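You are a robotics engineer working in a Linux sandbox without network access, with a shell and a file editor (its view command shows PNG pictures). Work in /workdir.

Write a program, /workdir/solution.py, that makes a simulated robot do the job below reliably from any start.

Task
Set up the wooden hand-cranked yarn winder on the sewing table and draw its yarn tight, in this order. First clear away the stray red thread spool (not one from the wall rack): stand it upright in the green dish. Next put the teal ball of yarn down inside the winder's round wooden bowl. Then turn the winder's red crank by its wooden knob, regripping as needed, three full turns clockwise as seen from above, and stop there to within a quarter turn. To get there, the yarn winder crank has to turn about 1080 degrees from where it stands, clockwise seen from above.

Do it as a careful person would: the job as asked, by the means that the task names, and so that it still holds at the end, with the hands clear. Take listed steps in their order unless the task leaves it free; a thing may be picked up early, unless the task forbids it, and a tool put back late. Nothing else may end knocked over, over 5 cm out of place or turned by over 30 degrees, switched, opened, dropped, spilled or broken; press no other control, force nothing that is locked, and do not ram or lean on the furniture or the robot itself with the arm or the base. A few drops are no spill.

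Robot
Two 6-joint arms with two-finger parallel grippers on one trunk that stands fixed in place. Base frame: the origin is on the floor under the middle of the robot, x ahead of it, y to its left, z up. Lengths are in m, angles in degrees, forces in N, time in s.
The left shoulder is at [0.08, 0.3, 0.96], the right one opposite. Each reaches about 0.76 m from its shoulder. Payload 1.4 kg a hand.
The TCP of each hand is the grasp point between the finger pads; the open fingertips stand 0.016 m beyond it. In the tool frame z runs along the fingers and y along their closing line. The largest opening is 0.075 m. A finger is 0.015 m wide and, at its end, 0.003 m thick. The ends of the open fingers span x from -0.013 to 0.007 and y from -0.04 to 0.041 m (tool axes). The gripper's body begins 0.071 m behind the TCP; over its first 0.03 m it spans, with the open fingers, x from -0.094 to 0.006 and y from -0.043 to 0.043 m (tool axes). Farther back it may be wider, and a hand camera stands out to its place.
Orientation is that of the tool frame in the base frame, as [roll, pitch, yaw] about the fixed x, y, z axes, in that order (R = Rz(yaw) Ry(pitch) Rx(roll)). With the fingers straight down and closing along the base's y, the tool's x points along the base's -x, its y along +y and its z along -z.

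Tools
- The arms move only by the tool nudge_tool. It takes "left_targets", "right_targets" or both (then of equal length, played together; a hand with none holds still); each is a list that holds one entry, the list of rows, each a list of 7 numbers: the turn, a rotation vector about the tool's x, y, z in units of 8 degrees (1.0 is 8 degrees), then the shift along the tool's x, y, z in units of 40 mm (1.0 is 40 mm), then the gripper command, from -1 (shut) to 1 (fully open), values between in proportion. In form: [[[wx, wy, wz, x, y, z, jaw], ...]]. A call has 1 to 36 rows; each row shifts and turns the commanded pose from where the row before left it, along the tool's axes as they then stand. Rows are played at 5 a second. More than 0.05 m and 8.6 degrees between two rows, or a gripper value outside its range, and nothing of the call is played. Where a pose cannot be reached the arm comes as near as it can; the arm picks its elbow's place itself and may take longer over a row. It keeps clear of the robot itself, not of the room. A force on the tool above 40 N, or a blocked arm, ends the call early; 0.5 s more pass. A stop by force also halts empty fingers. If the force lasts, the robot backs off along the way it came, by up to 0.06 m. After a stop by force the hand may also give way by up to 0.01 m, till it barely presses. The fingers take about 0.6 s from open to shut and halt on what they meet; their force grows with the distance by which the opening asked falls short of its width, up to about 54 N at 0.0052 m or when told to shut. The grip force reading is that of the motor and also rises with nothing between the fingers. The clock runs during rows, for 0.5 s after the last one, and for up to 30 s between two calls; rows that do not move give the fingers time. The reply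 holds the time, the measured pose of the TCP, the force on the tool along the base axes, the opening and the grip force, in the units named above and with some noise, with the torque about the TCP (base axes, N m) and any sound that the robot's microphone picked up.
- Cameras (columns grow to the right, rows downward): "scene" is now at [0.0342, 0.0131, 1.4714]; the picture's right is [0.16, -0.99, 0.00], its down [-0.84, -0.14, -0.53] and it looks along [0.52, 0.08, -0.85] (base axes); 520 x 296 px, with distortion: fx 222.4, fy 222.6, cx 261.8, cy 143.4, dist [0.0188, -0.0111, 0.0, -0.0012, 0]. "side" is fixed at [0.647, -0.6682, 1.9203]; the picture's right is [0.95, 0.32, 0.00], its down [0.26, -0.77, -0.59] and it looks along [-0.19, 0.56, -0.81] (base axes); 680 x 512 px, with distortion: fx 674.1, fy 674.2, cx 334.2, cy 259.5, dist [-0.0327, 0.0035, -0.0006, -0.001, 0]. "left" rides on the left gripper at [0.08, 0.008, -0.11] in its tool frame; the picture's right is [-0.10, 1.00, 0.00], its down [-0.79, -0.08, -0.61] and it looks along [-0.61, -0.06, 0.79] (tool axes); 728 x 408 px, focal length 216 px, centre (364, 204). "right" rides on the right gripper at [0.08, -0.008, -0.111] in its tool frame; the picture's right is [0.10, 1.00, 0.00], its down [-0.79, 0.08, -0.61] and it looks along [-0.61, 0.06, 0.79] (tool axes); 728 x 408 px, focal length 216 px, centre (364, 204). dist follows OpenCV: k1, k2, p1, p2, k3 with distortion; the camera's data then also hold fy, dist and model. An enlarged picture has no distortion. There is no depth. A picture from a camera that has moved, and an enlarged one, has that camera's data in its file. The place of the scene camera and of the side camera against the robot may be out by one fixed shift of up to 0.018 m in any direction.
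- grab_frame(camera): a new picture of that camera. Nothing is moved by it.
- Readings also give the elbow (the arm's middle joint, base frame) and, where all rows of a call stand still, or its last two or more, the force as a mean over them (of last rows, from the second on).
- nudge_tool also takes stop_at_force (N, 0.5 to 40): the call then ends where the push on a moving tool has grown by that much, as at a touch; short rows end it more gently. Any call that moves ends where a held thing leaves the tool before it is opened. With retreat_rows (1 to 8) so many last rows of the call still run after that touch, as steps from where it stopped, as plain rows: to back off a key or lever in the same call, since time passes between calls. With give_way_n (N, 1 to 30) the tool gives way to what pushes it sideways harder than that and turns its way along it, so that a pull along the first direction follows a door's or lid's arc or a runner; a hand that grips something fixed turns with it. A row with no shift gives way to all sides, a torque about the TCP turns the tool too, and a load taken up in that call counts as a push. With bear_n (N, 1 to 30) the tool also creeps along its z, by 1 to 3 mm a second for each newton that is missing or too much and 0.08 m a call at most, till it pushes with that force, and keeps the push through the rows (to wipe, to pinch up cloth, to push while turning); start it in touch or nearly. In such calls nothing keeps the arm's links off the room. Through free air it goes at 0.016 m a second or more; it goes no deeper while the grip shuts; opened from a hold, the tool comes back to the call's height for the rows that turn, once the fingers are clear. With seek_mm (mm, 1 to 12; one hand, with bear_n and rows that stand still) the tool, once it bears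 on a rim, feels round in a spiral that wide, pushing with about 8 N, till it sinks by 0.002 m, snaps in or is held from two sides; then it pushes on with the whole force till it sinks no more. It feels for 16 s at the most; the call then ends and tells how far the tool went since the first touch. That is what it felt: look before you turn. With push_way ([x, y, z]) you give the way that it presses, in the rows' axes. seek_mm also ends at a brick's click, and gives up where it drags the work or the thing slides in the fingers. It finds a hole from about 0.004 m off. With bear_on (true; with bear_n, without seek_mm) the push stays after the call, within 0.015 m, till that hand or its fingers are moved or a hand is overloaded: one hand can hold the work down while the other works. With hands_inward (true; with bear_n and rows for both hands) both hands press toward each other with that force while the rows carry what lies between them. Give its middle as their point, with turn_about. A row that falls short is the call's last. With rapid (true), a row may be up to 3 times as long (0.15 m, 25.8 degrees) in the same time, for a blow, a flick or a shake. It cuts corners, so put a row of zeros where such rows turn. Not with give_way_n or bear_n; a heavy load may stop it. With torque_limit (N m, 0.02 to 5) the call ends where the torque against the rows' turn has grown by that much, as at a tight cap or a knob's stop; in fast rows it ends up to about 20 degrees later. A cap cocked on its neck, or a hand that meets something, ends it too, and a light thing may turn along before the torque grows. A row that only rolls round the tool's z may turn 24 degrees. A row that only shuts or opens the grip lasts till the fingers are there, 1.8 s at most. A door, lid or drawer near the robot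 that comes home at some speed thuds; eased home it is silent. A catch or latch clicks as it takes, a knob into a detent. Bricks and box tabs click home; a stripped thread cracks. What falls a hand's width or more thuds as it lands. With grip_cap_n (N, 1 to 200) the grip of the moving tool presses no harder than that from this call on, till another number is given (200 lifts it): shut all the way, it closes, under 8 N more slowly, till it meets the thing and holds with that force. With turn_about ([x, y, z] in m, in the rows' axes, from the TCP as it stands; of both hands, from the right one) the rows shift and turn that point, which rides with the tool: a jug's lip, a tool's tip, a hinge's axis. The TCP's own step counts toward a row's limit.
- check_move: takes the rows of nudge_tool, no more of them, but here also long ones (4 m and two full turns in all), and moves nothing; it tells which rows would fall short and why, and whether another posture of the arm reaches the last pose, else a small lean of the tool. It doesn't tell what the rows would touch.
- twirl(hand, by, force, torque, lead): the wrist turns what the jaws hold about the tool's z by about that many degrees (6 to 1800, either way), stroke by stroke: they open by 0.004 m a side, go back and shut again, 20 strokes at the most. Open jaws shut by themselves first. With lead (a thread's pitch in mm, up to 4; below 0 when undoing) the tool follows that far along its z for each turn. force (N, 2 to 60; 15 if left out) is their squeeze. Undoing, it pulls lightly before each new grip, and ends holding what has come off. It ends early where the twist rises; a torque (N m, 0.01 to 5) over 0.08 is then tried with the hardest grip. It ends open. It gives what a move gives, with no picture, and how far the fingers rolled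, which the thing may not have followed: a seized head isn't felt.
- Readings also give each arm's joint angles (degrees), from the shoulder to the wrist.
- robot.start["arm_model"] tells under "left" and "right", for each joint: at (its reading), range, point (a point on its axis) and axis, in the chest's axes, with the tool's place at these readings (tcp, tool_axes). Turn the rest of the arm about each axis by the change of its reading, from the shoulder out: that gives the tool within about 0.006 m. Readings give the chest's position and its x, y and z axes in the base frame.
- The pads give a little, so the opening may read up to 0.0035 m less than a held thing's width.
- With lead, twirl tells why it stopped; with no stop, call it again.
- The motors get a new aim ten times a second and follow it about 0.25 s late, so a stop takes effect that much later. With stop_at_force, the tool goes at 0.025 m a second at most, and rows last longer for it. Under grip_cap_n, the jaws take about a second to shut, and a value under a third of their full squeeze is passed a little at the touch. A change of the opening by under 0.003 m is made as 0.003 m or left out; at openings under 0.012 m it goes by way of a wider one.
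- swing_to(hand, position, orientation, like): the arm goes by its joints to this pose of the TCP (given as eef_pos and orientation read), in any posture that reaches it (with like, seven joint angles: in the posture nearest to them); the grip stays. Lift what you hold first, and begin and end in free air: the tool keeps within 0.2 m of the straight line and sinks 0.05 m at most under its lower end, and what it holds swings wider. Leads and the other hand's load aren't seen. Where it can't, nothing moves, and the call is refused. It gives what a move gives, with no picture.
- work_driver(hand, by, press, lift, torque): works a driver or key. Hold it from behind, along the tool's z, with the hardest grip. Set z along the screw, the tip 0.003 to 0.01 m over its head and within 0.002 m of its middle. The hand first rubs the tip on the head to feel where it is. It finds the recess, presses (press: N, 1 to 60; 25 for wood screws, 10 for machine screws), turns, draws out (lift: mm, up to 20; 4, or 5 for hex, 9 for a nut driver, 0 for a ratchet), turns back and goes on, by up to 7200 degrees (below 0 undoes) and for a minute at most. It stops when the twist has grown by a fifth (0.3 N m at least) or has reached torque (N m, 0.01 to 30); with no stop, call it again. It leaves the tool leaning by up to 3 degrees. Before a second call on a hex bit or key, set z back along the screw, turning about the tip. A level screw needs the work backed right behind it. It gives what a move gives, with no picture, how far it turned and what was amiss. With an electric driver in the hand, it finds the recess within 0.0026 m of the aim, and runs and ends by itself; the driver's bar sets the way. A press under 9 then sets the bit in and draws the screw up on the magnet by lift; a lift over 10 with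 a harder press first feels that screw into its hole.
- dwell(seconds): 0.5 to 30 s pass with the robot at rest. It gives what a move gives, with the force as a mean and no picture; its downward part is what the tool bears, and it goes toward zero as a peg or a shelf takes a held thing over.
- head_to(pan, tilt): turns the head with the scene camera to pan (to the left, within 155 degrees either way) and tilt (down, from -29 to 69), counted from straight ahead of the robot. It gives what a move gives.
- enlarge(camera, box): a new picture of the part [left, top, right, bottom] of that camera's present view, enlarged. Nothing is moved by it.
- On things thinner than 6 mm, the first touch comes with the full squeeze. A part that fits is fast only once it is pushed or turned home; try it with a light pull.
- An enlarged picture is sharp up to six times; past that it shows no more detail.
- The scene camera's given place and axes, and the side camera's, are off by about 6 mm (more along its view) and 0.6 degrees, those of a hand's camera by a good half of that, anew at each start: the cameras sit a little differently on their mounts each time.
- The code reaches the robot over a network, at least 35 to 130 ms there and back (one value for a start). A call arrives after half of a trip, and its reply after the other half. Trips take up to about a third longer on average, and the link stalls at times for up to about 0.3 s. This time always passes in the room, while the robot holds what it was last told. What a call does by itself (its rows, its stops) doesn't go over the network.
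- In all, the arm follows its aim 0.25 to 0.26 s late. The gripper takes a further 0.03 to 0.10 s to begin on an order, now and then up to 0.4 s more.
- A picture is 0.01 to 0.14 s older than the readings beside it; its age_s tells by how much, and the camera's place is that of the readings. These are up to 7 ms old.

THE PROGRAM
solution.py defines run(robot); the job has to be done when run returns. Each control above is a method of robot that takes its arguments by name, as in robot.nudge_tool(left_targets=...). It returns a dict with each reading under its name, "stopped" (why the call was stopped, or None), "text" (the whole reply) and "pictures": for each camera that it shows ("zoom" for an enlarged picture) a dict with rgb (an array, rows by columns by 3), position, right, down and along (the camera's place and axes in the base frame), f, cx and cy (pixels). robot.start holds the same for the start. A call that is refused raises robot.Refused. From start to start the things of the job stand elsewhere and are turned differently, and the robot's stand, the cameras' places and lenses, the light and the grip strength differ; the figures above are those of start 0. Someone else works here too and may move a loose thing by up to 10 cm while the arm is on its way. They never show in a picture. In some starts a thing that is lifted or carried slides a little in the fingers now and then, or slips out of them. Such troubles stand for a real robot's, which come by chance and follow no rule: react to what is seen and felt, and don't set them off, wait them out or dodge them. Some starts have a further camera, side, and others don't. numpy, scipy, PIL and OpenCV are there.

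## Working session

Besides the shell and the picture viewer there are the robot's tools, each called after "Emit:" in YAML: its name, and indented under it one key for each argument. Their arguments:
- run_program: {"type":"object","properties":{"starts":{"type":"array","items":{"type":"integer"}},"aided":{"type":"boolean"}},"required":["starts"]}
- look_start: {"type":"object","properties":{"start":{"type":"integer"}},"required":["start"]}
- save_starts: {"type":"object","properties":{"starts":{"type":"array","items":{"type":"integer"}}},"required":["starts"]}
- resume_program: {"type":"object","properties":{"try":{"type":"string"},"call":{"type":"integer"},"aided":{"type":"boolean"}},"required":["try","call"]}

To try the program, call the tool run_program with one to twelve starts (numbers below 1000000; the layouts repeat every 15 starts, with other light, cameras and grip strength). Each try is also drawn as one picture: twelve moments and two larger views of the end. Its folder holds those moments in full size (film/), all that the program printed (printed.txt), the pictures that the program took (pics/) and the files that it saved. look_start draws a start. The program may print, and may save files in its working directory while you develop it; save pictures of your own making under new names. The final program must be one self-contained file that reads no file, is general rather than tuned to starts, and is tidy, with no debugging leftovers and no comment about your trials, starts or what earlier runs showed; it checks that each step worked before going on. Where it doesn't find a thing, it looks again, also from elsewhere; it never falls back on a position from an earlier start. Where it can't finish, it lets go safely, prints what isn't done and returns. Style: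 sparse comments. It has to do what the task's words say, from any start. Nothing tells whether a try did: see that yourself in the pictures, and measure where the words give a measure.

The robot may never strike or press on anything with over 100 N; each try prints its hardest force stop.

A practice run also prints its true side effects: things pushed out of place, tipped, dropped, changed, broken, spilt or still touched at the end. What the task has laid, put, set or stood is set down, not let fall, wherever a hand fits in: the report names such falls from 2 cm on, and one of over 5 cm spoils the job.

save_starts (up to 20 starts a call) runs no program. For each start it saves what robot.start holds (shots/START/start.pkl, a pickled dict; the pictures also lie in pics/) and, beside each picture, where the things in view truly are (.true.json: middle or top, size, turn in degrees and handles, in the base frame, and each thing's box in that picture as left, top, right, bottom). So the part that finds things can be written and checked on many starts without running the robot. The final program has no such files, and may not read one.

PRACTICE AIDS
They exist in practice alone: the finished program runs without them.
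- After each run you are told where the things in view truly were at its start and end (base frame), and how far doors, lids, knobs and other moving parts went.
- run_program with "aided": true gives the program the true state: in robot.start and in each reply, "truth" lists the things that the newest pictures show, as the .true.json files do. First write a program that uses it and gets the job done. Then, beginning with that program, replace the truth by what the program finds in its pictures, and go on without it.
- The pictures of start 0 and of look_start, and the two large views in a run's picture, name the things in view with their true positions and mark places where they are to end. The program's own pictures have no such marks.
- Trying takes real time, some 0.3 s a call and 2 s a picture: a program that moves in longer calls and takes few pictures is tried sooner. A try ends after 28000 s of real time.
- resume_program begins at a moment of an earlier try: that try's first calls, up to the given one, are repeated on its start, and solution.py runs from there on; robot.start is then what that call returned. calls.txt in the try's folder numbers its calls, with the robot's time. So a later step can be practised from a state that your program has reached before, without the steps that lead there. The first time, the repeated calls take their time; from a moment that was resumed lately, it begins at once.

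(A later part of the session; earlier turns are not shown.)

```bash
cd /workdir; cat > tab.py <<'E'
import pickle,json,glob,sys,os
for i in range(20):
    s=pickle.load(open(f'shots/{i}/start.pkl','rb'))
    th={}
    for f in sorted(glob.glob(f'shots/{i}/pics/*.true.json')):
        for t in json.load(open(f))['things']:
            th.setdefault((t['name'],tuple(t.get('centre',t.get('top')))),t)
    print('==',i,list(s['pictures']),s['left_eef_pos'],s['right_eef_pos'],s['chest position'],s['head pan, tilt'],s['pictures']['scene']['position'],s['pictures']['scene']['f'],s['pictures']['scene']['rgb'].shape)
    for (n,c),t in th.items():
        if n.startswith('label') or n.startswith('tape') or 'bobbin' in n or 'spindle' in n:
            if n not in('label maker','bobbin winder'): continue
        print('   ',{k:v for k,v in t.items() if k not in('box','moves','axis','shut_open')})
E
python3 tab.py
```

```text
== 0 ['scene', 'right', 'left', 'side'] [0.3964, 0.3012, 0.8856] [0.3978, -0.2985, 0.8842] [0.0, -0.0, 0.9599] [9.2, 58.2] [0.0342 0.0131 1.4714] 222.4 (296, 520, 3)
    {'name': 'thread spool', 'centre': [0.63, -0.06, 0.839], 'size': [0.032, 0.03, 0.046], 'yaw': 90.0, 'tilt': 0, 'foot_top_z': [0.816, 0.862]}
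    {'name': 'button dish', 'centre': [0.301, 0.146, 0.795], 'size': [0.116, 0.11, 0.029], 'yaw': -160.0, 'tilt': 0, 'foot_top_z': [0.78, 0.809]}
    {'name': 'leftover yarn', 'centre': [0.452, -0.058, 0.809], 'size': [0.068, 0.068, 0.057], 'yaw': 160.0, 'tilt': 0, 'foot_top_z': [0.78, 0.837]}
    {'name': 'yarn bowl', 'top': [0.63, 0.055, 0.798], 'size': [0.09, 0.09], 'yaw': -90.0}
    {'name': 'yarn winder crank', 'centre': [0.625, -0.155, 0.82], 'handles': [[0.592, -0.155, 0.855]], 'pivot': [0.63, -0.155, 0.81], 'now': 90.0}
    {'name': 'label maker', 'centre': [0.61, 0.3, 0.8], 'size': [0.115, 0.16, 0.04], 'yaw': -90.0, 'tilt': 0, 'foot_top_z': [0.78, 0.82]}
    {'name': 'bobbin winder', 'centre': [0.6, 0.52, 0.806], 'size': [0.15, 0.085, 0.052], 'yaw': -90.0, 'tilt': 0, 'foot_top_z': [0.78, 0.832]}
    {'name': 'yarn winder platter', 'centre': [0.63, -0.065, 0.813], 'pivot': [0.63, -0.065, 0.81], 'now': 270.0}
    {'name': 'thread spool', 'centre': [0.737, 0.442, 0.803], 'size': [0.032, 0.03, 0.046], 'yaw': -64.0, 'tilt': 0, 'foot_top_z': [0.78, 0.826]}
== 1 ['scene', 'right', 'left', 'side'] [0.3979, 0.2999, 0.8851] [0.3979, -0.3012, 0.8841] [0.0001, 0.0001, 0.9597] [23.2, 50.0] [0.0388 0.0363 1.4838] 243.7 (296, 520, 3)
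    {'name': 'thread spool', 'centre': [0.63, -0.01, 0.839], 'size': [0.032, 0.03, 0.046], 'yaw': 90.0, 'tilt': 0, 'foot_top_z': [0.816, 0.862]}
    {'name': 'button dish', 'centre': [0.446, 0.231, 0.795], 'size': [0.116, 0.11, 0.029], 'yaw': -81.0, 'tilt': 0, 'foot_top_z': [0.78, 0.809]}
    {'name': 'leftover yarn', 'centre': [0.365, -0.073, 0.809], 'size': [0.068, 0.068, 0.057], 'yaw': 18.0, 'tilt': 0, 'foot_top_z': [0.78, 0.837]}
    {'name': 'yarn bowl', 'top': [0.63, 0.105, 0.798], 'size': [0.09, 0.09], 'yaw': -90.0}
    {'name': 'yarn winder crank', 'centre': [0.625, -0.105, 0.82], 'handles': [[0.592, -0.105, 0.855]], 'pivot': [0.63, -0.105, 0.81], 'now': 90.0}
    {'name': 'label maker', 'centre': [0.61, 0.35, 0.8], 'size': [0.115, 0.16, 0.04], 'yaw': -90.0, 'tilt': 0, 'foot_top_z': [0.78, 0.82]}
    {'name': 'bobbin winder', 'centre': [0.6, 0.57, 0.806], 'size': [0.15, 0.085, 0.052], 'yaw': -90.0, 'tilt': 0, 'foot_top_z': [0.78, 0.832]}
    {'name': 'notions drawer', 'centre': [0.442, 0.03, 0.633], 'handles': [[0.241, 0.03, 0.644]], 'now': 0.0}
    {'name': 'yarn winder platter', 'centre': [0.63, -0.015, 0.813], 'pivot': [0.63, -0.015, 0.81], 'now': 270.0}
    {'name': 'thread spool', 'centre': [0.737, 0.492, 0.803], 'size': [0.032, 0.03, 0.046], 'yaw': -64.0, 'tilt': 0, 'foot_top_z': [0.78, 0.826]}
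== 2 ['scene', 'right', 'left', 'side'] [0.3931, 0.3001, 0.8896] [0.3966, -0.2976, 0.8842] [-0.0, -0.0, 0.9602] [16.0, 52.8] [0.0394 0.0244 1.4795] 245.1 (296, 520, 3)
    {'name': 'thread spool', 'centre': [0.63, 0.04, 0.839], 'size': [0.032, 0.03, 0.046], 'yaw': 90.0, 'tilt': 0, 'foot_top_z': [0.816, 0.862]}
    {'name': 'button dish', 'centre': [0.452, 0.233, 0.795], 'size': [0.116, 0.11, 0.029], 'yaw': -163.0, 'tilt': 0, 'foot_top_z': [0.78, 0.809]}
    {'name': 'leftover yarn', 'centre': [0.464, 0.018, 0.809], 'size': [0.068, 0.068, 0.057], 'yaw': 128.0, 'tilt': 0, 'foot_top_z': [0.78, 0.837]}
    {'name': 'yarn bowl', 'top': [0.63, 0.155, 0.798], 'size': [0.09, 0.09], 'yaw': -90.0}
    {'name': 'yarn winder crank', 'centre': [0.625, -0.055, 0.82], 'handles': [[0.592, -0.055, 0.855]], 'pivot': [0.63, -0.055, 0.81], 'now': 90.0}
    {'name': 'label maker', 'centre': [0.61, 0.4, 0.8], 'size': [0.115, 0.16, 0.04], 'yaw': -90.0, 'tilt': 0, 'foot_top_z': [0.78, 0.82]}
    {'name': 'notions drawer', 'centre': [0.442, 0.08, 0.633], 'handles': [[0.241, 0.08, 0.644]], 'now': 0.0}
    {'name': 'yarn winder platter', 'centre': [0.63, 0.035, 0.813], 'pivot': [0.63, 0.035, 0.81], 'now': 270.0}
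    {'name': 'bobbin winder', 'centre': [0.6, 0.62, 0.806], 'size': [0.15, 0.085, 0.052], 'yaw': -90.0, 'tilt': 0, 'foot_top_z': [0.78, 0.832]}
    {'name': 'thread spool', 'centre': [0.737, 0.542, 0.803], 'size': [0.032, 0.03, 0.046], 'yaw': -64.0, 'tilt': 0, 'foot_top_z': [0.78, 0.826]}
== 3 ['scene', 'right', 'left', 'side'] [0.398, 0.2992, 0.8853] [0.3981, -0.298, 0.884] [-0.0, -0.0, 0.9601] [25.1, 62.1] [0.0222 0.0319 1.466 ] 237.4 (296, 520, 3)
    {'name': 'thread spool', 'centre': [0.63, -0.01, 0.839], 'size': [0.032, 0.03, 0.046], 'yaw': 90.0, 'tilt': 0, 'foot_top_z': [0.816, 0.862]}
    {'name': 'button dish', 'centre': [0.312, 0.161, 0.795], 'size': [0.116, 0.11, 0.029], 'yaw': -5.0, 'tilt': 0, 'foot_top_z': [0.78, 0.809]}
    {'name': 'leftover yarn', 'centre': [0.473, 0.006, 0.809], 'size': [0.068, 0.068, 0.057], 'yaw': -37.0, 'tilt': 0, 'foot_top_z': [0.78, 0.837]}
    {'name': 'yarn bowl', 'top': [0.63, 0.105, 0.798], 'size': [0.09, 0.09], 'yaw': -90.0}
    {'name': 'yarn winder crank', 'centre': [0.625, -0.105, 0.82], 'handles': [[0.592, -0.105, 0.855]], 'pivot': [0.63, -0.105, 0.81], 'now': 90.0}
    {'name': 'label maker', 'centre': [0.61, 0.35, 0.8], 'size': [0.115, 0.16, 0.04], 'yaw': -90.0, 'tilt': 0, 'foot_top_z': [0.78, 0.82]}
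    {'name': 'bobbin winder', 'centre': [0.6, 0.57, 0.806], 'size': [0.15, 0.085, 0.052], 'yaw': -90.0, 'tilt': 0, 'foot_top_z': [0.78, 0.832]}
    {'name': 'notions drawer', 'centre': [0.442, 0.03, 0.633], 'handles': [[0.241, 0.03, 0.644]], 'now': 0.0}
    {'name': 'yarn winder platter', 'centre': [0.63, -0.015, 0.813], 'pivot': [0.63, -0.015, 0.81], 'now': 270.0}
    {'name': 'thread spool', 'centre': [0.737, 0.492, 0.803], 'size': [0.032, 0.03, 0.046], 'yaw': -64.0, 'tilt': 0, 'foot_top_z': [0.78, 0.826]}
== 4 ['scene', 'right', 'left', 'side'] [0.3941, 0.2976, 0.8872] [0.397, -0.3028, 0.8844] [-0.0, 0.0001, 0.9601] [9.4, 61.9] [0.0286 0.0124 1.4663] 207.3 (296, 520, 3)
    {'name': 'thread spool', 'centre': [0.63, -0.01, 0.839], 'size': [0.032, 0.03, 0.046], 'yaw': 90.0, 'tilt': 0, 'foot_top_z': [0.816, 0.862]}
    {'name': 'button dish', 'centre': [0.288, 0.231, 0.795], 'size': [0.116, 0.11, 0.029], 'yaw': 13.0, 'tilt': 0, 'foot_top_z': [0.78, 0.809]}
    {'name': 'leftover yarn', 'centre': [0.41, 0.085, 0.809], 'size': [0.068, 0.068, 0.057], 'yaw': -82.0, 'tilt': 0, 'foot_top_z': [0.78, 0.837]}
    {'name': 'yarn bowl', 'top': [0.63, 0.105, 0.798], 'size': [0.09, 0.09], 'yaw': -90.0}
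    {'name': 'yarn winder crank', 'centre': [0.625, -0.105, 0.82], 'handles': [[0.592, -0.105, 0.855]], 'pivot': [0.63, -0.105, 0.81], 'now': 90.0}
    {'name': 'label maker', 'centre': [0.61, 0.35, 0.8], 'size': [0.115, 0.16, 0.04], 'yaw': -90.0, 'tilt': 0, 'foot_top_z': [0.78, 0.82]}
    {'name': 'bobbin winder', 'centre': [0.6, 0.57, 0.806], 'size': [0.15, 0.085, 0.052], 'yaw': -90.0, 'tilt': 0, 'foot_top_z': [0.78, 0.832]}
    {'name': 'notions drawer', 'centre': [0.442, 0.03, 0.633], 'handles': [[0.241, 0.03, 0.644]], 'now': 0.0}
    {'name': 'yarn winder platter', 'centre': [0.63, -0.015, 0.813], 'pivot': [0.63, -0.015, 0.81], 'now': 270.0}
    {'name': 'thread spool', 'centre': [0.737, 0.492, 0.803], 'size': [0.032, 0.03, 0.046], 'yaw': -64.0, 'tilt': 0, 'foot_top_z': [0.78, 0.826]}
== 5 ['scene', 'right', 'left', 'side'] [0.397, 0.3033, 0.8854] [0.3979, -0.2995, 0.8841] [-0.0001, -0.0, 0.9599] [8.4, 47.7] [0.0481 0.014  1.4875] 216.8 (296, 520, 3)
    {'name': 'thread spool', 'centre': [0.63, -0.06, 0.839], 'size': [0.032, 0.03, 0.046], 'yaw': 90.0, 'tilt': 0, 'foot_top_z': [0.816, 0.862]}
    {'name': 'button dish', 'centre': [0.379, 0.124, 0.795], 'size': [0.116, 0.11, 0.029], 'yaw': -5.0, 'tilt': 0, 'foot_top_z': [0.78, 0.809]}
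    {'name': 'leftover yarn', 'centre': [0.375, -0.105, 0.809], 'size': [0.068, 0.068, 0.057], 'yaw': 25.0, 'tilt': 0, 'foot_top_z': [0.78, 0.837]}
    {'name': 'yarn bowl', 'top': [0.63, 0.055, 0.798], 'size': [0.09, 0.09], 'yaw': -90.0}
    {'name': 'yarn winder crank', 'centre': [0.625, -0.155, 0.82], 'handles': [[0.592, -0.155, 0.855]], 'pivot': [0.63, -0.155, 0.81], 'now': 90.0}
    {'name': 'label maker', 'centre': [0.61, 0.3, 0.8], 'size': [0.115, 0.16, 0.04], 'yaw': -90.0, 'tilt': 0, 'foot_top_z': [0.78, 0.82]}
    {'name': 'bobbin winder', 'centre': [0.6, 0.52, 0.806], 'size': [0.15, 0.085, 0.052], 'yaw': -90.0, 'tilt': 0, 'foot_top_z': [0.78, 0.832]}
    {'name': 'yarn winder platter', 'centre': [0.63, -0.065, 0.813], 'pivot': [0.63, -0.065, 0.81], 'now': 270.0}
    {'name': 'thread spool', 'centre': [0.737, 0.442, 0.803], 'size': [0.032, 0.03, 0.046], 'yaw': -64.0, 'tilt': 0, 'foot_top_z': [0.78, 0.826]}
== 6 ['scene', 'right', 'left', 'side'] [0.3958, 0.2974, 0.8846] [0.3968, -0.2973, 0.884] [0.0001, 0.0001, 0.9601] [-2.3, 48.7] [ 0.0479 -0.0037  1.486 ] 252.5 (296, 520, 3)
    {'name': 'thread spool', 'centre': [0.63, 0.04, 0.839], 'size': [0.032, 0.03, 0.046], 'yaw': 90.0, 'tilt': 0, 'foot_top_z': [0.816, 0.862]}
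    {'name': 'button dish', 'centre': [0.453, 0.235, 0.795], 'size': [0.116, 0.11, 0.029], 'yaw': -71.0, 'tilt': 0, 'foot_top_z': [0.78, 0.809]}
    {'name': 'leftover yarn', 'centre': [0.425, 0.065, 0.809], 'size': [0.068, 0.068, 0.057], 'yaw': 99.0, 'tilt': 0, 'foot_top_z': [0.78, 0.837]}
    {'name': 'yarn bowl', 'top': [0.63, 0.155, 0.798], 'size': [0.09, 0.09], 'yaw': -90.0}
    {'name': 'yarn winder crank', 'centre': [0.625, -0.055, 0.82], 'handles': [[0.592, -0.055, 0.855]], 'pivot': [0.63, -0.055, 0.81], 'now': 90.0}
    {'name': 'label maker', 'centre': [0.61, 0.4, 0.8], 'size': [0.115, 0.16, 0.04], 'yaw': -90.0, 'tilt': 0, 'foot_top_z': [0.78, 0.82]}
    {'name': 'notions drawer', 'centre': [0.442, 0.08, 0.633], 'handles': [[0.241, 0.08, 0.644]], 'now': 0.0}
    {'name': 'yarn winder platter', 'centre': [0.63, 0.035, 0.813], 'pivot': [0.63, 0.035, 0.81], 'now': 270.0}
    {'name': 'bobbin winder', 'centre': [0.6, 0.62, 0.806], 'size': [0.15, 0.085, 0.052], 'yaw': -90.0, 'tilt': 0, 'foot_top_z': [0.78, 0.832]}
    {'name': 'thread spool', 'centre': [0.737, 0.542, 0.803], 'size': [0.032, 0.03, 0.046], 'yaw': -64.0, 'tilt': 0, 'foot_top_z': [0.78, 0.826]}
== 7 ['scene', 'right', 'left', 'side'] [0.3979, 0.297, 0.8854] [0.3979, -0.2994, 0.8842] [0.0001, -0.0001, 0.9601] [-10.3, 55.9] [ 0.0373 -0.0152  1.4748] 204.8 (296, 520, 3)
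    {'name': 'thread spool', 'centre': [0.63, -0.01, 0.839], 'size': [0.032, 0.03, 0.046], 'yaw': 90.0, 'tilt': 0, 'foot_top_z': [0.816, 0.862]}
    {'name': 'button dish', 'centre': [0.451, 0.187, 0.795], 'size': [0.116, 0.11, 0.029], 'yaw': -125.0, 'tilt': 0, 'foot_top_z': [0.78, 0.809]}
    {'name': 'leftover yarn', 'centre': [0.459, -0.065, 0.809], 'size': [0.068, 0.068, 0.057], 'yaw': -141.0, 'tilt': 0, 'foot_top_z': [0.78, 0.837]}
    {'name': 'yarn bowl', 'top': [0.63, 0.105, 0.798], 'size': [0.09, 0.09], 'yaw': -90.0}
    {'name': 'yarn winder crank', 'centre': [0.625, -0.105, 0.82], 'handles': [[0.592, -0.105, 0.855]], 'pivot': [0.63, -0.105, 0.81], 'now': 90.0}
    {'name': 'label maker', 'centre': [0.61, 0.35, 0.8], 'size': [0.115, 0.16, 0.04], 'yaw': -90.0, 'tilt': 0, 'foot_top_z': [0.78, 0.82]}
    {'name': 'bobbin winder', 'centre': [0.6, 0.57, 0.806], 'size': [0.15, 0.085, 0.052], 'yaw': -90.0, 'tilt': 0, 'foot_top_z': [0.78, 0.832]}
    {'name': 'notions drawer', 'centre': [0.442, 0.03, 0.633], 'handles': [[0.241, 0.03, 0.644]], 'now': 0.0}
    {'name': 'yarn winder platter', 'centre': [0.63, -0.015, 0.813], 'pivot': [0.63, -0.015, 0.81], 'now': 270.0}
    {'name': 'thread spool', 'centre': [0.737, 0.492, 0.803], 'size': [0.032, 0.03, 0.046], 'yaw': -64.0, 'tilt': 0, 'foot_top_z': [0.78, 0.826]}
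== 8 ['scene', 'right', 'left', 'side'] [0.3974, 0.3001, 0.8838] [0.396, -0.3028, 0.8837] [-0.0001, 0.0, 0.96] [13.0, 58.4] [0.0329 0.0182 1.4712] 213.5 (296, 520, 3)
    {'name': 'thread spool', 'centre': [0.63, -0.01, 0.839], 'size': [0.032, 0.03, 0.046], 'yaw': 90.0, 'tilt': 0, 'foot_top_z': [0.816, 0.862]}
    {'name': 'button dish', 'centre': [0.351, 0.209, 0.795], 'size': [0.116, 0.11, 0.029], 'yaw': 82.0, 'tilt': 0, 'foot_top_z': [0.78, 0.809]}
    {'name': 'leftover yarn', 'centre': [0.353, 0.051, 0.809], 'size': [0.068, 0.068, 0.057], 'yaw': 42.0, 'tilt': 0, 'foot_top_z': [0.78, 0.837]}
    {'name': 'yarn bowl', 'top': [0.63, 0.105, 0.798], 'size': [0.09, 0.09], 'yaw': -90.0}
    {'name': 'yarn winder crank', 'centre': [0.625, -0.105, 0.82], 'handles': [[0.592, -0.105, 0.855]], 'pivot': [0.63, -0.105, 0.81], 'now': 90.0}
    {'name': 'label maker', 'centre': [0.61, 0.35, 0.8], 'size': [0.115, 0.16, 0.04], 'yaw': -90.0, 'tilt': 0, 'foot_top_z': [0.78, 0.82]}
    {'name': 'bobbin winder', 'centre': [0.6, 0.57, 0.806], 'size': [0.15, 0.085, 0.052], 'yaw': -90.0, 'tilt': 0, 'foot_top_z': [0.78, 0.832]}
    {'name': 'notions drawer', 'centre': [0.442, 0.03, 0.633], 'handles': [[0.241, 0.03, 0.644]], 'now': 0.0}
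    {'name': 'yarn winder platter', 'centre': [0.63, -0.015, 0.813], 'pivot': [0.63, -0.015, 0.81], 'now': 270.0}
    {'name': 'thread spool', 'centre': [0.737, 0.492, 0.803], 'size': [0.032, 0.03, 0.046], 'yaw': -64.0, 'tilt': 0, 'foot_top_z': [0.78, 0.826]}
== 9 ['scene', 'right', 'left', 'side'] [0.3974, 0.2977, 0.8861] [0.3972, -0.3007, 0.8855] [-0.0, 0.0, 0.9599] [13.9, 49.9] [0.0437 0.0223 1.484 ] 221.8 (296, 520, 3)
    {'name': 'thread spool', 'centre': [0.63, 0.04, 0.839], 'size': [0.032, 0.03, 0.046], 'yaw': 90.0, 'tilt': 0, 'foot_top_z': [0.816, 0.862]}
    {'name': 'button dish', 'centre': [0.292, 0.246, 0.795], 'size': [0.116, 0.11, 0.029], 'yaw': 160.0, 'tilt': 0, 'foot_top_z': [0.78, 0.809]}
    {'name': 'leftover yarn', 'centre': [0.472, 0.039, 0.809], 'size': [0.068, 0.068, 0.057], 'yaw': 116.0, 'tilt': 0, 'foot_top_z': [0.78, 0.837]}
    {'name': 'yarn bowl', 'top': [0.63, 0.155, 0.798], 'size': [0.09, 0.09], 'yaw': -90.0}
    {'name': 'yarn winder crank', 'centre': [0.625, -0.055, 0.82], 'handles': [[0.592, -0.055, 0.855]], 'pivot': [0.63, -0.055, 0.81], 'now': 90.0}
    {'name': 'label maker', 'centre': [0.61, 0.4, 0.8], 'size': [0.115, 0.16, 0.04], 'yaw': -90.0, 'tilt': 0, 'foot_top_z': [0.78, 0.82]}
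    {'name': 'notions drawer', 'centre': [0.442, 0.08, 0.633], 'handles': [[0.241, 0.08, 0.644]], 'now': 0.0}
    {'name': 'yarn winder platter', 'centre': [0.63, 0.035, 0.813], 'pivot': [0.63, 0.035, 0.81], 'now': 270.0}
    {'name': 'bobbin winder', 'centre': [0.6, 0.62, 0.806], 'size': [0.15, 0.085, 0.052], 'yaw': -90.0, 'tilt': 0, 'foot_top_z': [0.78, 0.832]}
    {'name': 'thread spool', 'centre': [0.737, 0.542, 0.803], 'size': [0.032, 0.03, 0.046], 'yaw': -64.0, 'tilt': 0, 'foot_top_z': [0.78, 0.826]}
== 10 ['scene', 'right', 'left', 'side'] [0.3972, 0.3027, 0.8858] [0.3974, -0.303, 0.8844] [-0.0001, 0.0001, 0.9599] [5.9, 54.2] [0.0403 0.0089 1.4772] 249.1 (296, 520, 3)
    {'name': 'thread spool', 'centre': [0.63, -0.01, 0.839], 'size': [0.032, 0.03, 0.046], 'yaw': 90.0, 'tilt': 0, 'foot_top_z': [0.816, 0.862]}
    {'name': 'button dish', 'centre': [0.375, 0.198, 0.795], 'size': [0.116, 0.11, 0.029], 'yaw': -58.0, 'tilt': 0, 'foot_top_z': [0.78, 0.809]}
    {'name': 'leftover yarn', 'centre': [0.39, -0.066, 0.809], 'size': [0.068, 0.068, 0.057], 'yaw': -171.0, 'tilt': 0, 'foot_top_z': [0.78, 0.837]}
    {'name': 'yarn bowl', 'top': [0.63, 0.105, 0.798], 'size': [0.09, 0.09], 'yaw': -90.0}
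    {'name': 'yarn winder crank', 'centre': [0.625, -0.105, 0.82], 'handles': [[0.592, -0.105, 0.855]], 'pivot': [0.63, -0.105, 0.81], 'now': 90.0}
    {'name': 'label maker', 'centre': [0.61, 0.35, 0.8], 'size': [0.115, 0.16, 0.04], 'yaw': -90.0, 'tilt': 0, 'foot_top_z': [0.78, 0.82]}
    {'name': 'bobbin winder', 'centre': [0.6, 0.57, 0.806], 'size': [0.15, 0.085, 0.052], 'yaw': -90.0, 'tilt': 0, 'foot_top_z': [0.78, 0.832]}
    {'name': 'notions drawer', 'centre': [0.442, 0.03, 0.633], 'handles': [[0.241, 0.03, 0.644]], 'now': 0.0}
    {'name': 'yarn winder platter', 'centre': [0.63, -0.015, 0.813], 'pivot': [0.63, -0.015, 0.81], 'now': 270.0}
    {'name': 'thread spool', 'centre': [0.737, 0.492, 0.803], 'size': [0.032, 0.03, 0.046], 'yaw': -64.0, 'tilt': 0, 'foot_top_z': [0.78, 0.826]}
== 11 ['scene', 'right', 'left', 'side'] [0.3979, 0.3002, 0.8852] [0.3986, -0.3013, 0.8845] [0.0, -0.0001, 0.96] [31.7, 58.6] [0.0226 0.0424 1.4708] 239.8 (296, 520, 3)
    {'name': 'thread spool', 'centre': [0.63, 0.04, 0.839], 'size': [0.032, 0.03, 0.046], 'yaw': 90.0, 'tilt': 0, 'foot_top_z': [0.816, 0.862]}
    {'name': 'button dish', 'centre': [0.34, 0.256, 0.795], 'size': [0.116, 0.11, 0.029], 'yaw': -37.0, 'tilt': 0, 'foot_top_z': [0.78, 0.809]}
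    {'name': 'leftover yarn', 'centre': [0.343, 0.028, 0.809], 'size': [0.068, 0.068, 0.057], 'yaw': -127.0, 'tilt': 0, 'foot_top_z': [0.78, 0.837]}
    {'name': 'yarn bowl', 'top': [0.63, 0.155, 0.798], 'size': [0.09, 0.09], 'yaw': -90.0}
    {'name': 'yarn winder crank', 'centre': [0.625, -0.055, 0.82], 'handles': [[0.592, -0.055, 0.855]], 'pivot': [0.63, -0.055, 0.81], 'now': 90.0}
    {'name': 'label maker', 'centre': [0.61, 0.4, 0.8], 'size': [0.115, 0.16, 0.04], 'yaw': -90.0, 'tilt': 0, 'foot_top_z': [0.78, 0.82]}
    {'name': 'notions drawer', 'centre': [0.442, 0.08, 0.633], 'handles': [[0.241, 0.08, 0.644]], 'now': 0.0}
    {'name': 'yarn winder platter', 'centre': [0.63, 0.035, 0.813], 'pivot': [0.63, 0.035, 0.81], 'now': 270.0}
    {'name': 'bobbin winder', 'centre': [0.6, 0.62, 0.806], 'size': [0.15, 0.085, 0.052], 'yaw': -90.0, 'tilt': 0, 'foot_top_z': [0.78, 0.832]}
    {'name': 'thread spool', 'centre': [0.737, 0.542, 0.803], 'size': [0.032, 0.03, 0.046], 'yaw': -64.0, 'tilt': 0, 'foot_top_z': [0.78, 0.826]}
== 12 ['scene', 'right', 'left', 'side'] [0.3959, 0.2992, 0.8858] [0.3967, -0.2999, 0.8855] [-0.0, -0.0001, 0.96] [-10.0, 53.3] [ 0.0407 -0.0152  1.4785] 225.4 (296, 520, 3)
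    {'name': 'thread spool', 'centre': [0.68, 0.04, 0.839], 'size': [0.032, 0.03, 0.046], 'yaw': 90.0, 'tilt': 0, 'foot_top_z': [0.816, 0.862]}
    {'name': 'button dish', 'centre': [0.388, 0.137, 0.795], 'size': [0.116, 0.11, 0.029], 'yaw': -95.0, 'tilt': 0, 'foot_top_z': [0.78, 0.809]}
    {'name': 'leftover yarn', 'centre': [0.433, 0.016, 0.809], 'size': [0.068, 0.068, 0.057], 'yaw': 173.0, 'tilt': 0, 'foot_top_z': [0.78, 0.837]}
    {'name': 'yarn bowl', 'top': [0.68, 0.155, 0.798], 'size': [0.09, 0.09], 'yaw': -90.0}
    {'name': 'yarn winder crank', 'centre': [0.675, -0.055, 0.82], 'handles': [[0.642, -0.055, 0.855]], 'pivot': [0.68, -0.055, 0.81], 'now': 90.0}
    {'name': 'label maker', 'centre': [0.66, 0.4, 0.8], 'size': [0.115, 0.16, 0.04], 'yaw': -90.0, 'tilt': 0, 'foot_top_z': [0.78, 0.82]}
    {'name': 'notions drawer', 'centre': [0.492, 0.08, 0.633], 'handles': [[0.291, 0.08, 0.644]], 'now': 0.0}
    {'name': 'yarn winder platter', 'centre': [0.68, 0.035, 0.813], 'pivot': [0.68, 0.035, 0.81], 'now': 270.0}
    {'name': 'bobbin winder', 'centre': [0.65, 0.62, 0.806], 'size': [0.15, 0.085, 0.052], 'yaw': -90.0, 'tilt': 0, 'foot_top_z': [0.78, 0.832]}
== 13 ['scene', 'right', 'left', 'side'] [0.3976, 0.299, 0.8854] [0.3962, -0.3027, 0.8842] [0.0001, -0.0, 0.96] [4.6, 58.5] [0.0345 0.0065 1.471 ] 237.7 (296, 520, 3)
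    {'name': 'thread spool', 'centre': [0.63, -0.01, 0.839], 'size': [0.032, 0.03, 0.046], 'yaw': 90.0, 'tilt': 0, 'foot_top_z': [0.816, 0.862]}
    {'name': 'button dish', 'centre': [0.328, 0.263, 0.795], 'size': [0.116, 0.11, 0.029], 'yaw': -90.0, 'tilt': 0, 'foot_top_z': [0.78, 0.809]}
    {'name': 'leftover yarn', 'centre': [0.417, -0.048, 0.809], 'size': [0.068, 0.068, 0.057], 'yaw': 19.0, 'tilt': 0, 'foot_top_z': [0.78, 0.837]}
    {'name': 'yarn bowl', 'top': [0.63, 0.105, 0.798], 'size': [0.09, 0.09], 'yaw': -90.0}
    {'name': 'yarn winder crank', 'centre': [0.625, -0.105, 0.82], 'handles': [[0.592, -0.105, 0.855]], 'pivot': [0.63, -0.105, 0.81], 'now': 90.0}
    {'name': 'label maker', 'centre': [0.61, 0.35, 0.8], 'size': [0.115, 0.16, 0.04], 'yaw': -90.0, 'tilt': 0, 'foot_top_z': [0.78, 0.82]}
    {'name': 'bobbin winder', 'centre': [0.6, 0.57, 0.806], 'size': [0.15, 0.085, 0.052], 'yaw': -90.0, 'tilt': 0, 'foot_top_z': [0.78, 0.832]}
    {'name': 'notions drawer', 'centre': [0.442, 0.03, 0.633], 'handles': [[0.241, 0.03, 0.644]], 'now': 0.0}
    {'name': 'yarn winder platter', 'centre': [0.63, -0.015, 0.813], 'pivot': [0.63, -0.015, 0.81], 'now': 270.0}
    {'name': 'thread spool', 'centre': [0.737, 0.492, 0.803], 'size': [0.032, 0.03, 0.046], 'yaw': -64.0, 'tilt': 0, 'foot_top_z': [0.78, 0.826]}
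== 14 ['scene', 'right', 'left', 'side'] [0.3965, 0.2973, 0.8852] [0.3931, -0.3032, 0.8844] [-0.0001, -0.0001, 0.9599] [7.4, 53.9] [0.0406 0.0112 1.4778] 241.8 (296, 520, 3)
    {'name': 'thread spool', 'centre': [0.68, -0.06, 0.839], 'size': [0.032, 0.03, 0.046], 'yaw': 90.0, 'tilt': 0, 'foot_top_z': [0.816, 0.862]}
    {'name': 'button dish', 'centre': [0.335, 0.152, 0.795], 'size': [0.116, 0.11, 0.029], 'yaw': -122.0, 'tilt': 0, 'foot_top_z': [0.78, 0.809]}
    {'name': 'leftover yarn', 'centre': [0.473, 0.109, 0.809], 'size': [0.068, 0.068, 0.057], 'yaw': -88.0, 'tilt': 0, 'foot_top_z': [0.78, 0.837]}
    {'name': 'yarn bowl', 'top': [0.68, 0.055, 0.798], 'size': [0.09, 0.09], 'yaw': -90.0}
    {'name': 'yarn winder crank', 'centre': [0.675, -0.155, 0.82], 'handles': [[0.642, -0.155, 0.855]], 'pivot': [0.68, -0.155, 0.81], 'now': 90.0}
    {'name': 'label maker', 'centre': [0.66, 0.3, 0.8], 'size': [0.115, 0.16, 0.04], 'yaw': -90.0, 'tilt': 0, 'foot_top_z': [0.78, 0.82]}
    {'name': 'bobbin winder', 'centre': [0.65, 0.52, 0.806], 'size': [0.15, 0.085, 0.052], 'yaw': -90.0, 'tilt': 0, 'foot_top_z': [0.78, 0.832]}
    {'name': 'yarn winder platter', 'centre': [0.68, -0.065, 0.813], 'pivot': [0.68, -0.065, 0.81], 'now': 270.0}
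    {'name': 'notions drawer', 'centre': [0.492, -0.02, 0.633], 'handles': [[0.291, -0.02, 0.644]], 'now': 0.0}
== 15 ['scene', 'right', 'left', 'side'] [0.3968, 0.301, 0.8856] [0.3975, -0.299, 0.8841] [-0.0001, 0.0, 0.9601] [-4.5, 56.9] [ 0.0368 -0.0065  1.4733] 199.1 (296, 520, 3)
    {'name': 'thread spool', 'centre': [0.63, -0.06, 0.839], 'size': [0.032, 0.03, 0.046], 'yaw': 90.0, 'tilt': 0, 'foot_top_z': [0.816, 0.862]}
    {'name': 'button dish', 'centre': [0.301, 0.146, 0.795], 'size': [0.116, 0.11, 0.029], 'yaw': -160.0, 'tilt': 0, 'foot_top_z': [0.78, 0.809]}
    {'name': 'leftover yarn', 'centre': [0.452, -0.058, 0.809], 'size': [0.068, 0.068, 0.057], 'yaw': 160.0, 'tilt': 0, 'foot_top_z': [0.78, 0.837]}
    {'name': 'yarn bowl', 'top': [0.63, 0.055, 0.798], 'size': [0.09, 0.09], 'yaw': -90.0}
    {'name': 'yarn winder crank', 'centre': [0.625, -0.155, 0.82], 'handles': [[0.592, -0.155, 0.855]], 'pivot': [0.63, -0.155, 0.81], 'now': 90.0}
    {'name': 'label maker', 'centre': [0.61, 0.3, 0.8], 'size': [0.115, 0.16, 0.04], 'yaw': -90.0, 'tilt': 0, 'foot_top_z': [0.78, 0.82]}
    {'name': 'bobbin winder', 'centre': [0.6, 0.52, 0.806], 'size': [0.15, 0.085, 0.052], 'yaw': -90.0, 'tilt': 0, 'foot_top_z': [0.78, 0.832]}
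    {'name': 'yarn winder platter', 'centre': [0.63, -0.065, 0.813], 'pivot': [0.63, -0.065, 0.81], 'now': 270.0}
    {'name': 'thread spool', 'centre': [0.737, 0.442, 0.803], 'size': [0.032, 0.03, 0.046], 'yaw': -64.0, 'tilt': 0, 'foot_top_z': [0.78, 0.826]}
== 16 ['scene', 'right', 'left', 'side'] [0.3975, 0.2989, 0.8856] [0.3983, -0.2994, 0.8842] [0.0002, 0.0002, 0.9599] [16.0, 49.1] [0.0438 0.0258 1.4853] 196.3 (296, 520, 3)
    {'name': 'thread spool', 'centre': [0.63, -0.01, 0.839], 'size': [0.032, 0.03, 0.046], 'yaw': 90.0, 'tilt': 0, 'foot_top_z': [0.816, 0.862]}
    {'name': 'button dish', 'centre': [0.446, 0.231, 0.795], 'size': [0.116, 0.11, 0.029], 'yaw': -81.0, 'tilt': 0, 'foot_top_z': [0.78, 0.809]}
    {'name': 'leftover yarn', 'centre': [0.365, -0.073, 0.809], 'size': [0.068, 0.068, 0.057], 'yaw': 18.0, 'tilt': 0, 'foot_top_z': [0.78, 0.837]}
    {'name': 'yarn bowl', 'top': [0.63, 0.105, 0.798], 'size': [0.09, 0.09], 'yaw': -90.0}
    {'name': 'yarn winder crank', 'centre': [0.625, -0.105, 0.82], 'handles': [[0.592, -0.105, 0.855]], 'pivot': [0.63, -0.105, 0.81], 'now': 90.0}
    {'name': 'label maker', 'centre': [0.61, 0.35, 0.8], 'size': [0.115, 0.16, 0.04], 'yaw': -90.0, 'tilt': 0, 'foot_top_z': [0.78, 0.82]}
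    {'name': 'bobbin winder', 'centre': [0.6, 0.57, 0.806], 'size': [0.15, 0.085, 0.052], 'yaw': -90.0, 'tilt': 0, 'foot_top_z': [0.78, 0.832]}
    {'name': 'notions drawer', 'centre': [0.442, 0.03, 0.633], 'handles': [[0.241, 0.03, 0.644]], 'now': 0.0}
    {'name': 'yarn winder platter', 'centre': [0.63, -0.015, 0.813], 'pivot': [0.63, -0.015, 0.81], 'now': 270.0}
    {'name': 'thread spool', 'centre': [0.737, 0.492, 0.803], 'size': [0.032, 0.03, 0.046], 'yaw': -64.0, 'tilt': 0, 'foot_top_z': [0.78, 0.826]}
== 17 ['scene', 'right', 'left', 'side'] [0.3942, 0.2968, 0.8924] [0.3962, -0.3031, 0.8843] [-0.0001, -0.0001, 0.96] [10.4, 44.7] [0.0509 0.0178 1.4927] 251.2 (296, 520, 3)
    {'name': 'thread spool', 'centre': [0.63, 0.04, 0.839], 'size': [0.032, 0.03, 0.046], 'yaw': 90.0, 'tilt': 0, 'foot_top_z': [0.816, 0.862]}
    {'name': 'button dish', 'centre': [0.452, 0.233, 0.795], 'size': [0.116, 0.11, 0.029], 'yaw': -163.0, 'tilt': 0, 'foot_top_z': [0.78, 0.809]}
    {'name': 'leftover yarn', 'centre': [0.464, 0.018, 0.809], 'size': [0.068, 0.068, 0.057], 'yaw': 128.0, 'tilt': 0, 'foot_top_z': [0.78, 0.837]}
    {'name': 'yarn bowl', 'top': [0.63, 0.155, 0.798], 'size': [0.09, 0.09], 'yaw': -90.0}
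    {'name': 'yarn winder crank', 'centre': [0.625, -0.055, 0.82], 'handles': [[0.592, -0.055, 0.855]], 'pivot': [0.63, -0.055, 0.81], 'now': 90.0}
    {'name': 'label maker', 'centre': [0.61, 0.4, 0.8], 'size': [0.115, 0.16, 0.04], 'yaw': -90.0, 'tilt': 0, 'foot_top_z': [0.78, 0.82]}
    {'name': 'notions drawer', 'centre': [0.442, 0.08, 0.633], 'handles': [[0.241, 0.08, 0.644]], 'now': 0.0}
    {'name': 'yarn winder platter', 'centre': [0.63, 0.035, 0.813], 'pivot': [0.63, 0.035, 0.81], 'now': 270.0}
    {'name': 'bobbin winder', 'centre': [0.6, 0.62, 0.806], 'size': [0.15, 0.085, 0.052], 'yaw': -90.0, 'tilt': 0, 'foot_top_z': [0.78, 0.832]}
    {'name': 'thread spool', 'centre': [0.737, 0.542, 0.803], 'size': [0.032, 0.03, 0.046], 'yaw': -64.0, 'tilt': 0, 'foot_top_z': [0.78, 0.826]}
== 18 ['scene', 'right', 'left', 'side'] [0.3977, 0.3012, 0.8854] [0.3974, -0.3028, 0.8844] [0.0, -0.0001, 0.96] [-4.5, 56.4] [ 0.0375 -0.0066  1.474 ] 224.9 (296, 520, 3)
    {'name': 'thread spool', 'centre': [0.63, -0.01, 0.839], 'size': [0.032, 0.03, 0.046], 'yaw': 90.0, 'tilt': 0, 'foot_top_z': [0.816, 0.862]}
    {'name': 'button dish', 'centre': [0.312, 0.161, 0.795], 'size': [0.116, 0.11, 0.029], 'yaw': -5.0, 'tilt': 0, 'foot_top_z': [0.78, 0.809]}
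    {'name': 'leftover yarn', 'centre': [0.473, 0.006, 0.809], 'size': [0.068, 0.068, 0.057], 'yaw': -37.0, 'tilt': 0, 'foot_top_z': [0.78, 0.837]}
    {'name': 'yarn bowl', 'top': [0.63, 0.105, 0.798], 'size': [0.09, 0.09], 'yaw': -90.0}
    {'name': 'yarn winder crank', 'centre': [0.625, -0.105, 0.82], 'handles': [[0.592, -0.105, 0.855]], 'pivot': [0.63, -0.105, 0.81], 'now': 90.0}
    {'name': 'label maker', 'centre': [0.61, 0.35, 0.8], 'size': [0.115, 0.16, 0.04], 'yaw': -90.0, 'tilt': 0, 'foot_top_z': [0.78, 0.82]}
    {'name': 'bobbin winder', 'centre': [0.6, 0.57, 0.806], 'size': [0.15, 0.085, 0.052], 'yaw': -90.0, 'tilt': 0, 'foot_top_z': [0.78, 0.832]}
    {'name': 'notions drawer', 'centre': [0.442, 0.03, 0.633], 'handles': [[0.241, 0.03, 0.644]], 'now': 0.0}
    {'name': 'yarn winder platter', 'centre': [0.63, -0.015, 0.813], 'pivot': [0.63, -0.015, 0.81], 'now': 270.0}
    {'name': 'thread spool', 'centre': [0.737, 0.492, 0.803], 'size': [0.032, 0.03, 0.046], 'yaw': -64.0, 'tilt': 0, 'foot_top_z': [0.78, 0.826]}
== 19 ['scene', 'right', 'left', 'side'] [0.3955, 0.2993, 0.8873] [0.3973, -0.3037, 0.8842] [0.0001, -0.0001, 0.96] [22.6, 57.3] [0.0302 0.0317 1.4727] 198.6 (296, 520, 3)
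    {'name': 'thread spool', 'centre': [0.63, -0.01, 0.839], 'size': [0.032, 0.03, 0.046], 'yaw': 90.0, 'tilt': 0, 'foot_top_z': [0.816, 0.862]}
    {'name': 'button dish', 'centre': [0.288, 0.231, 0.795], 'size': [0.116, 0.11, 0.029], 'yaw': 13.0, 'tilt': 0, 'foot_top_z': [0.78, 0.809]}
    {'name': 'leftover yarn', 'centre': [0.41, 0.085, 0.809], 'size': [0.068, 0.068, 0.057], 'yaw': -82.0, 'tilt': 0, 'foot_top_z': [0.78, 0.837]}
    {'name': 'yarn bowl', 'top': [0.63, 0.105, 0.798], 'size': [0.09, 0.09], 'yaw': -90.0}
    {'name': 'yarn winder crank', 'centre': [0.625, -0.105, 0.82], 'handles': [[0.592, -0.105, 0.855]], 'pivot': [0.63, -0.105, 0.81], 'now': 90.0}
    {'name': 'label maker', 'centre': [0.61, 0.35, 0.8], 'size': [0.115, 0.16, 0.04], 'yaw': -90.0, 'tilt': 0, 'foot_top_z': [0.78, 0.82]}
    {'name': 'bobbin winder', 'centre': [0.6, 0.57, 0.806], 'size': [0.15, 0.085, 0.052], 'yaw': -90.0, 'tilt': 0, 'foot_top_z': [0.78, 0.832]}
    {'name': 'notions drawer', 'centre': [0.442, 0.03, 0.633], 'handles': [[0.241, 0.03, 0.644]], 'now': 0.0}
    {'name': 'yarn winder platter', 'centre': [0.63, -0.015, 0.813], 'pivot': [0.63, -0.015, 0.81], 'now': 270.0}
    {'name': 'thread spool', 'centre': [0.737, 0.492, 0.803], 'size': [0.032, 0.03, 0.046], 'yaw': -64.0, 'tilt': 0, 'foot_top_z': [0.78, 0.826]}
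```

```bash
cd /workdir; cat > mont.py <<'E'
import pickle,cv2,numpy as np
ims=[]
for i in range(15):
    s=pickle.load(open(f'shots/{i}/start.pkl','rb'))
    im=s['pictures']['scene']['rgb'][:,:,::-1].copy()
    cv2.putText(im,str(i),(5,20),0,0.7,(0,255,255),2)
    ims.append(cv2.resize(im,(520,296)))
cv2.imwrite('m_scene.png',np.vstack([np.hstack(ims[r*3:r*3+3]) for r in range(5)]))
E
python3 mont.py
```

```text
(no output)
```

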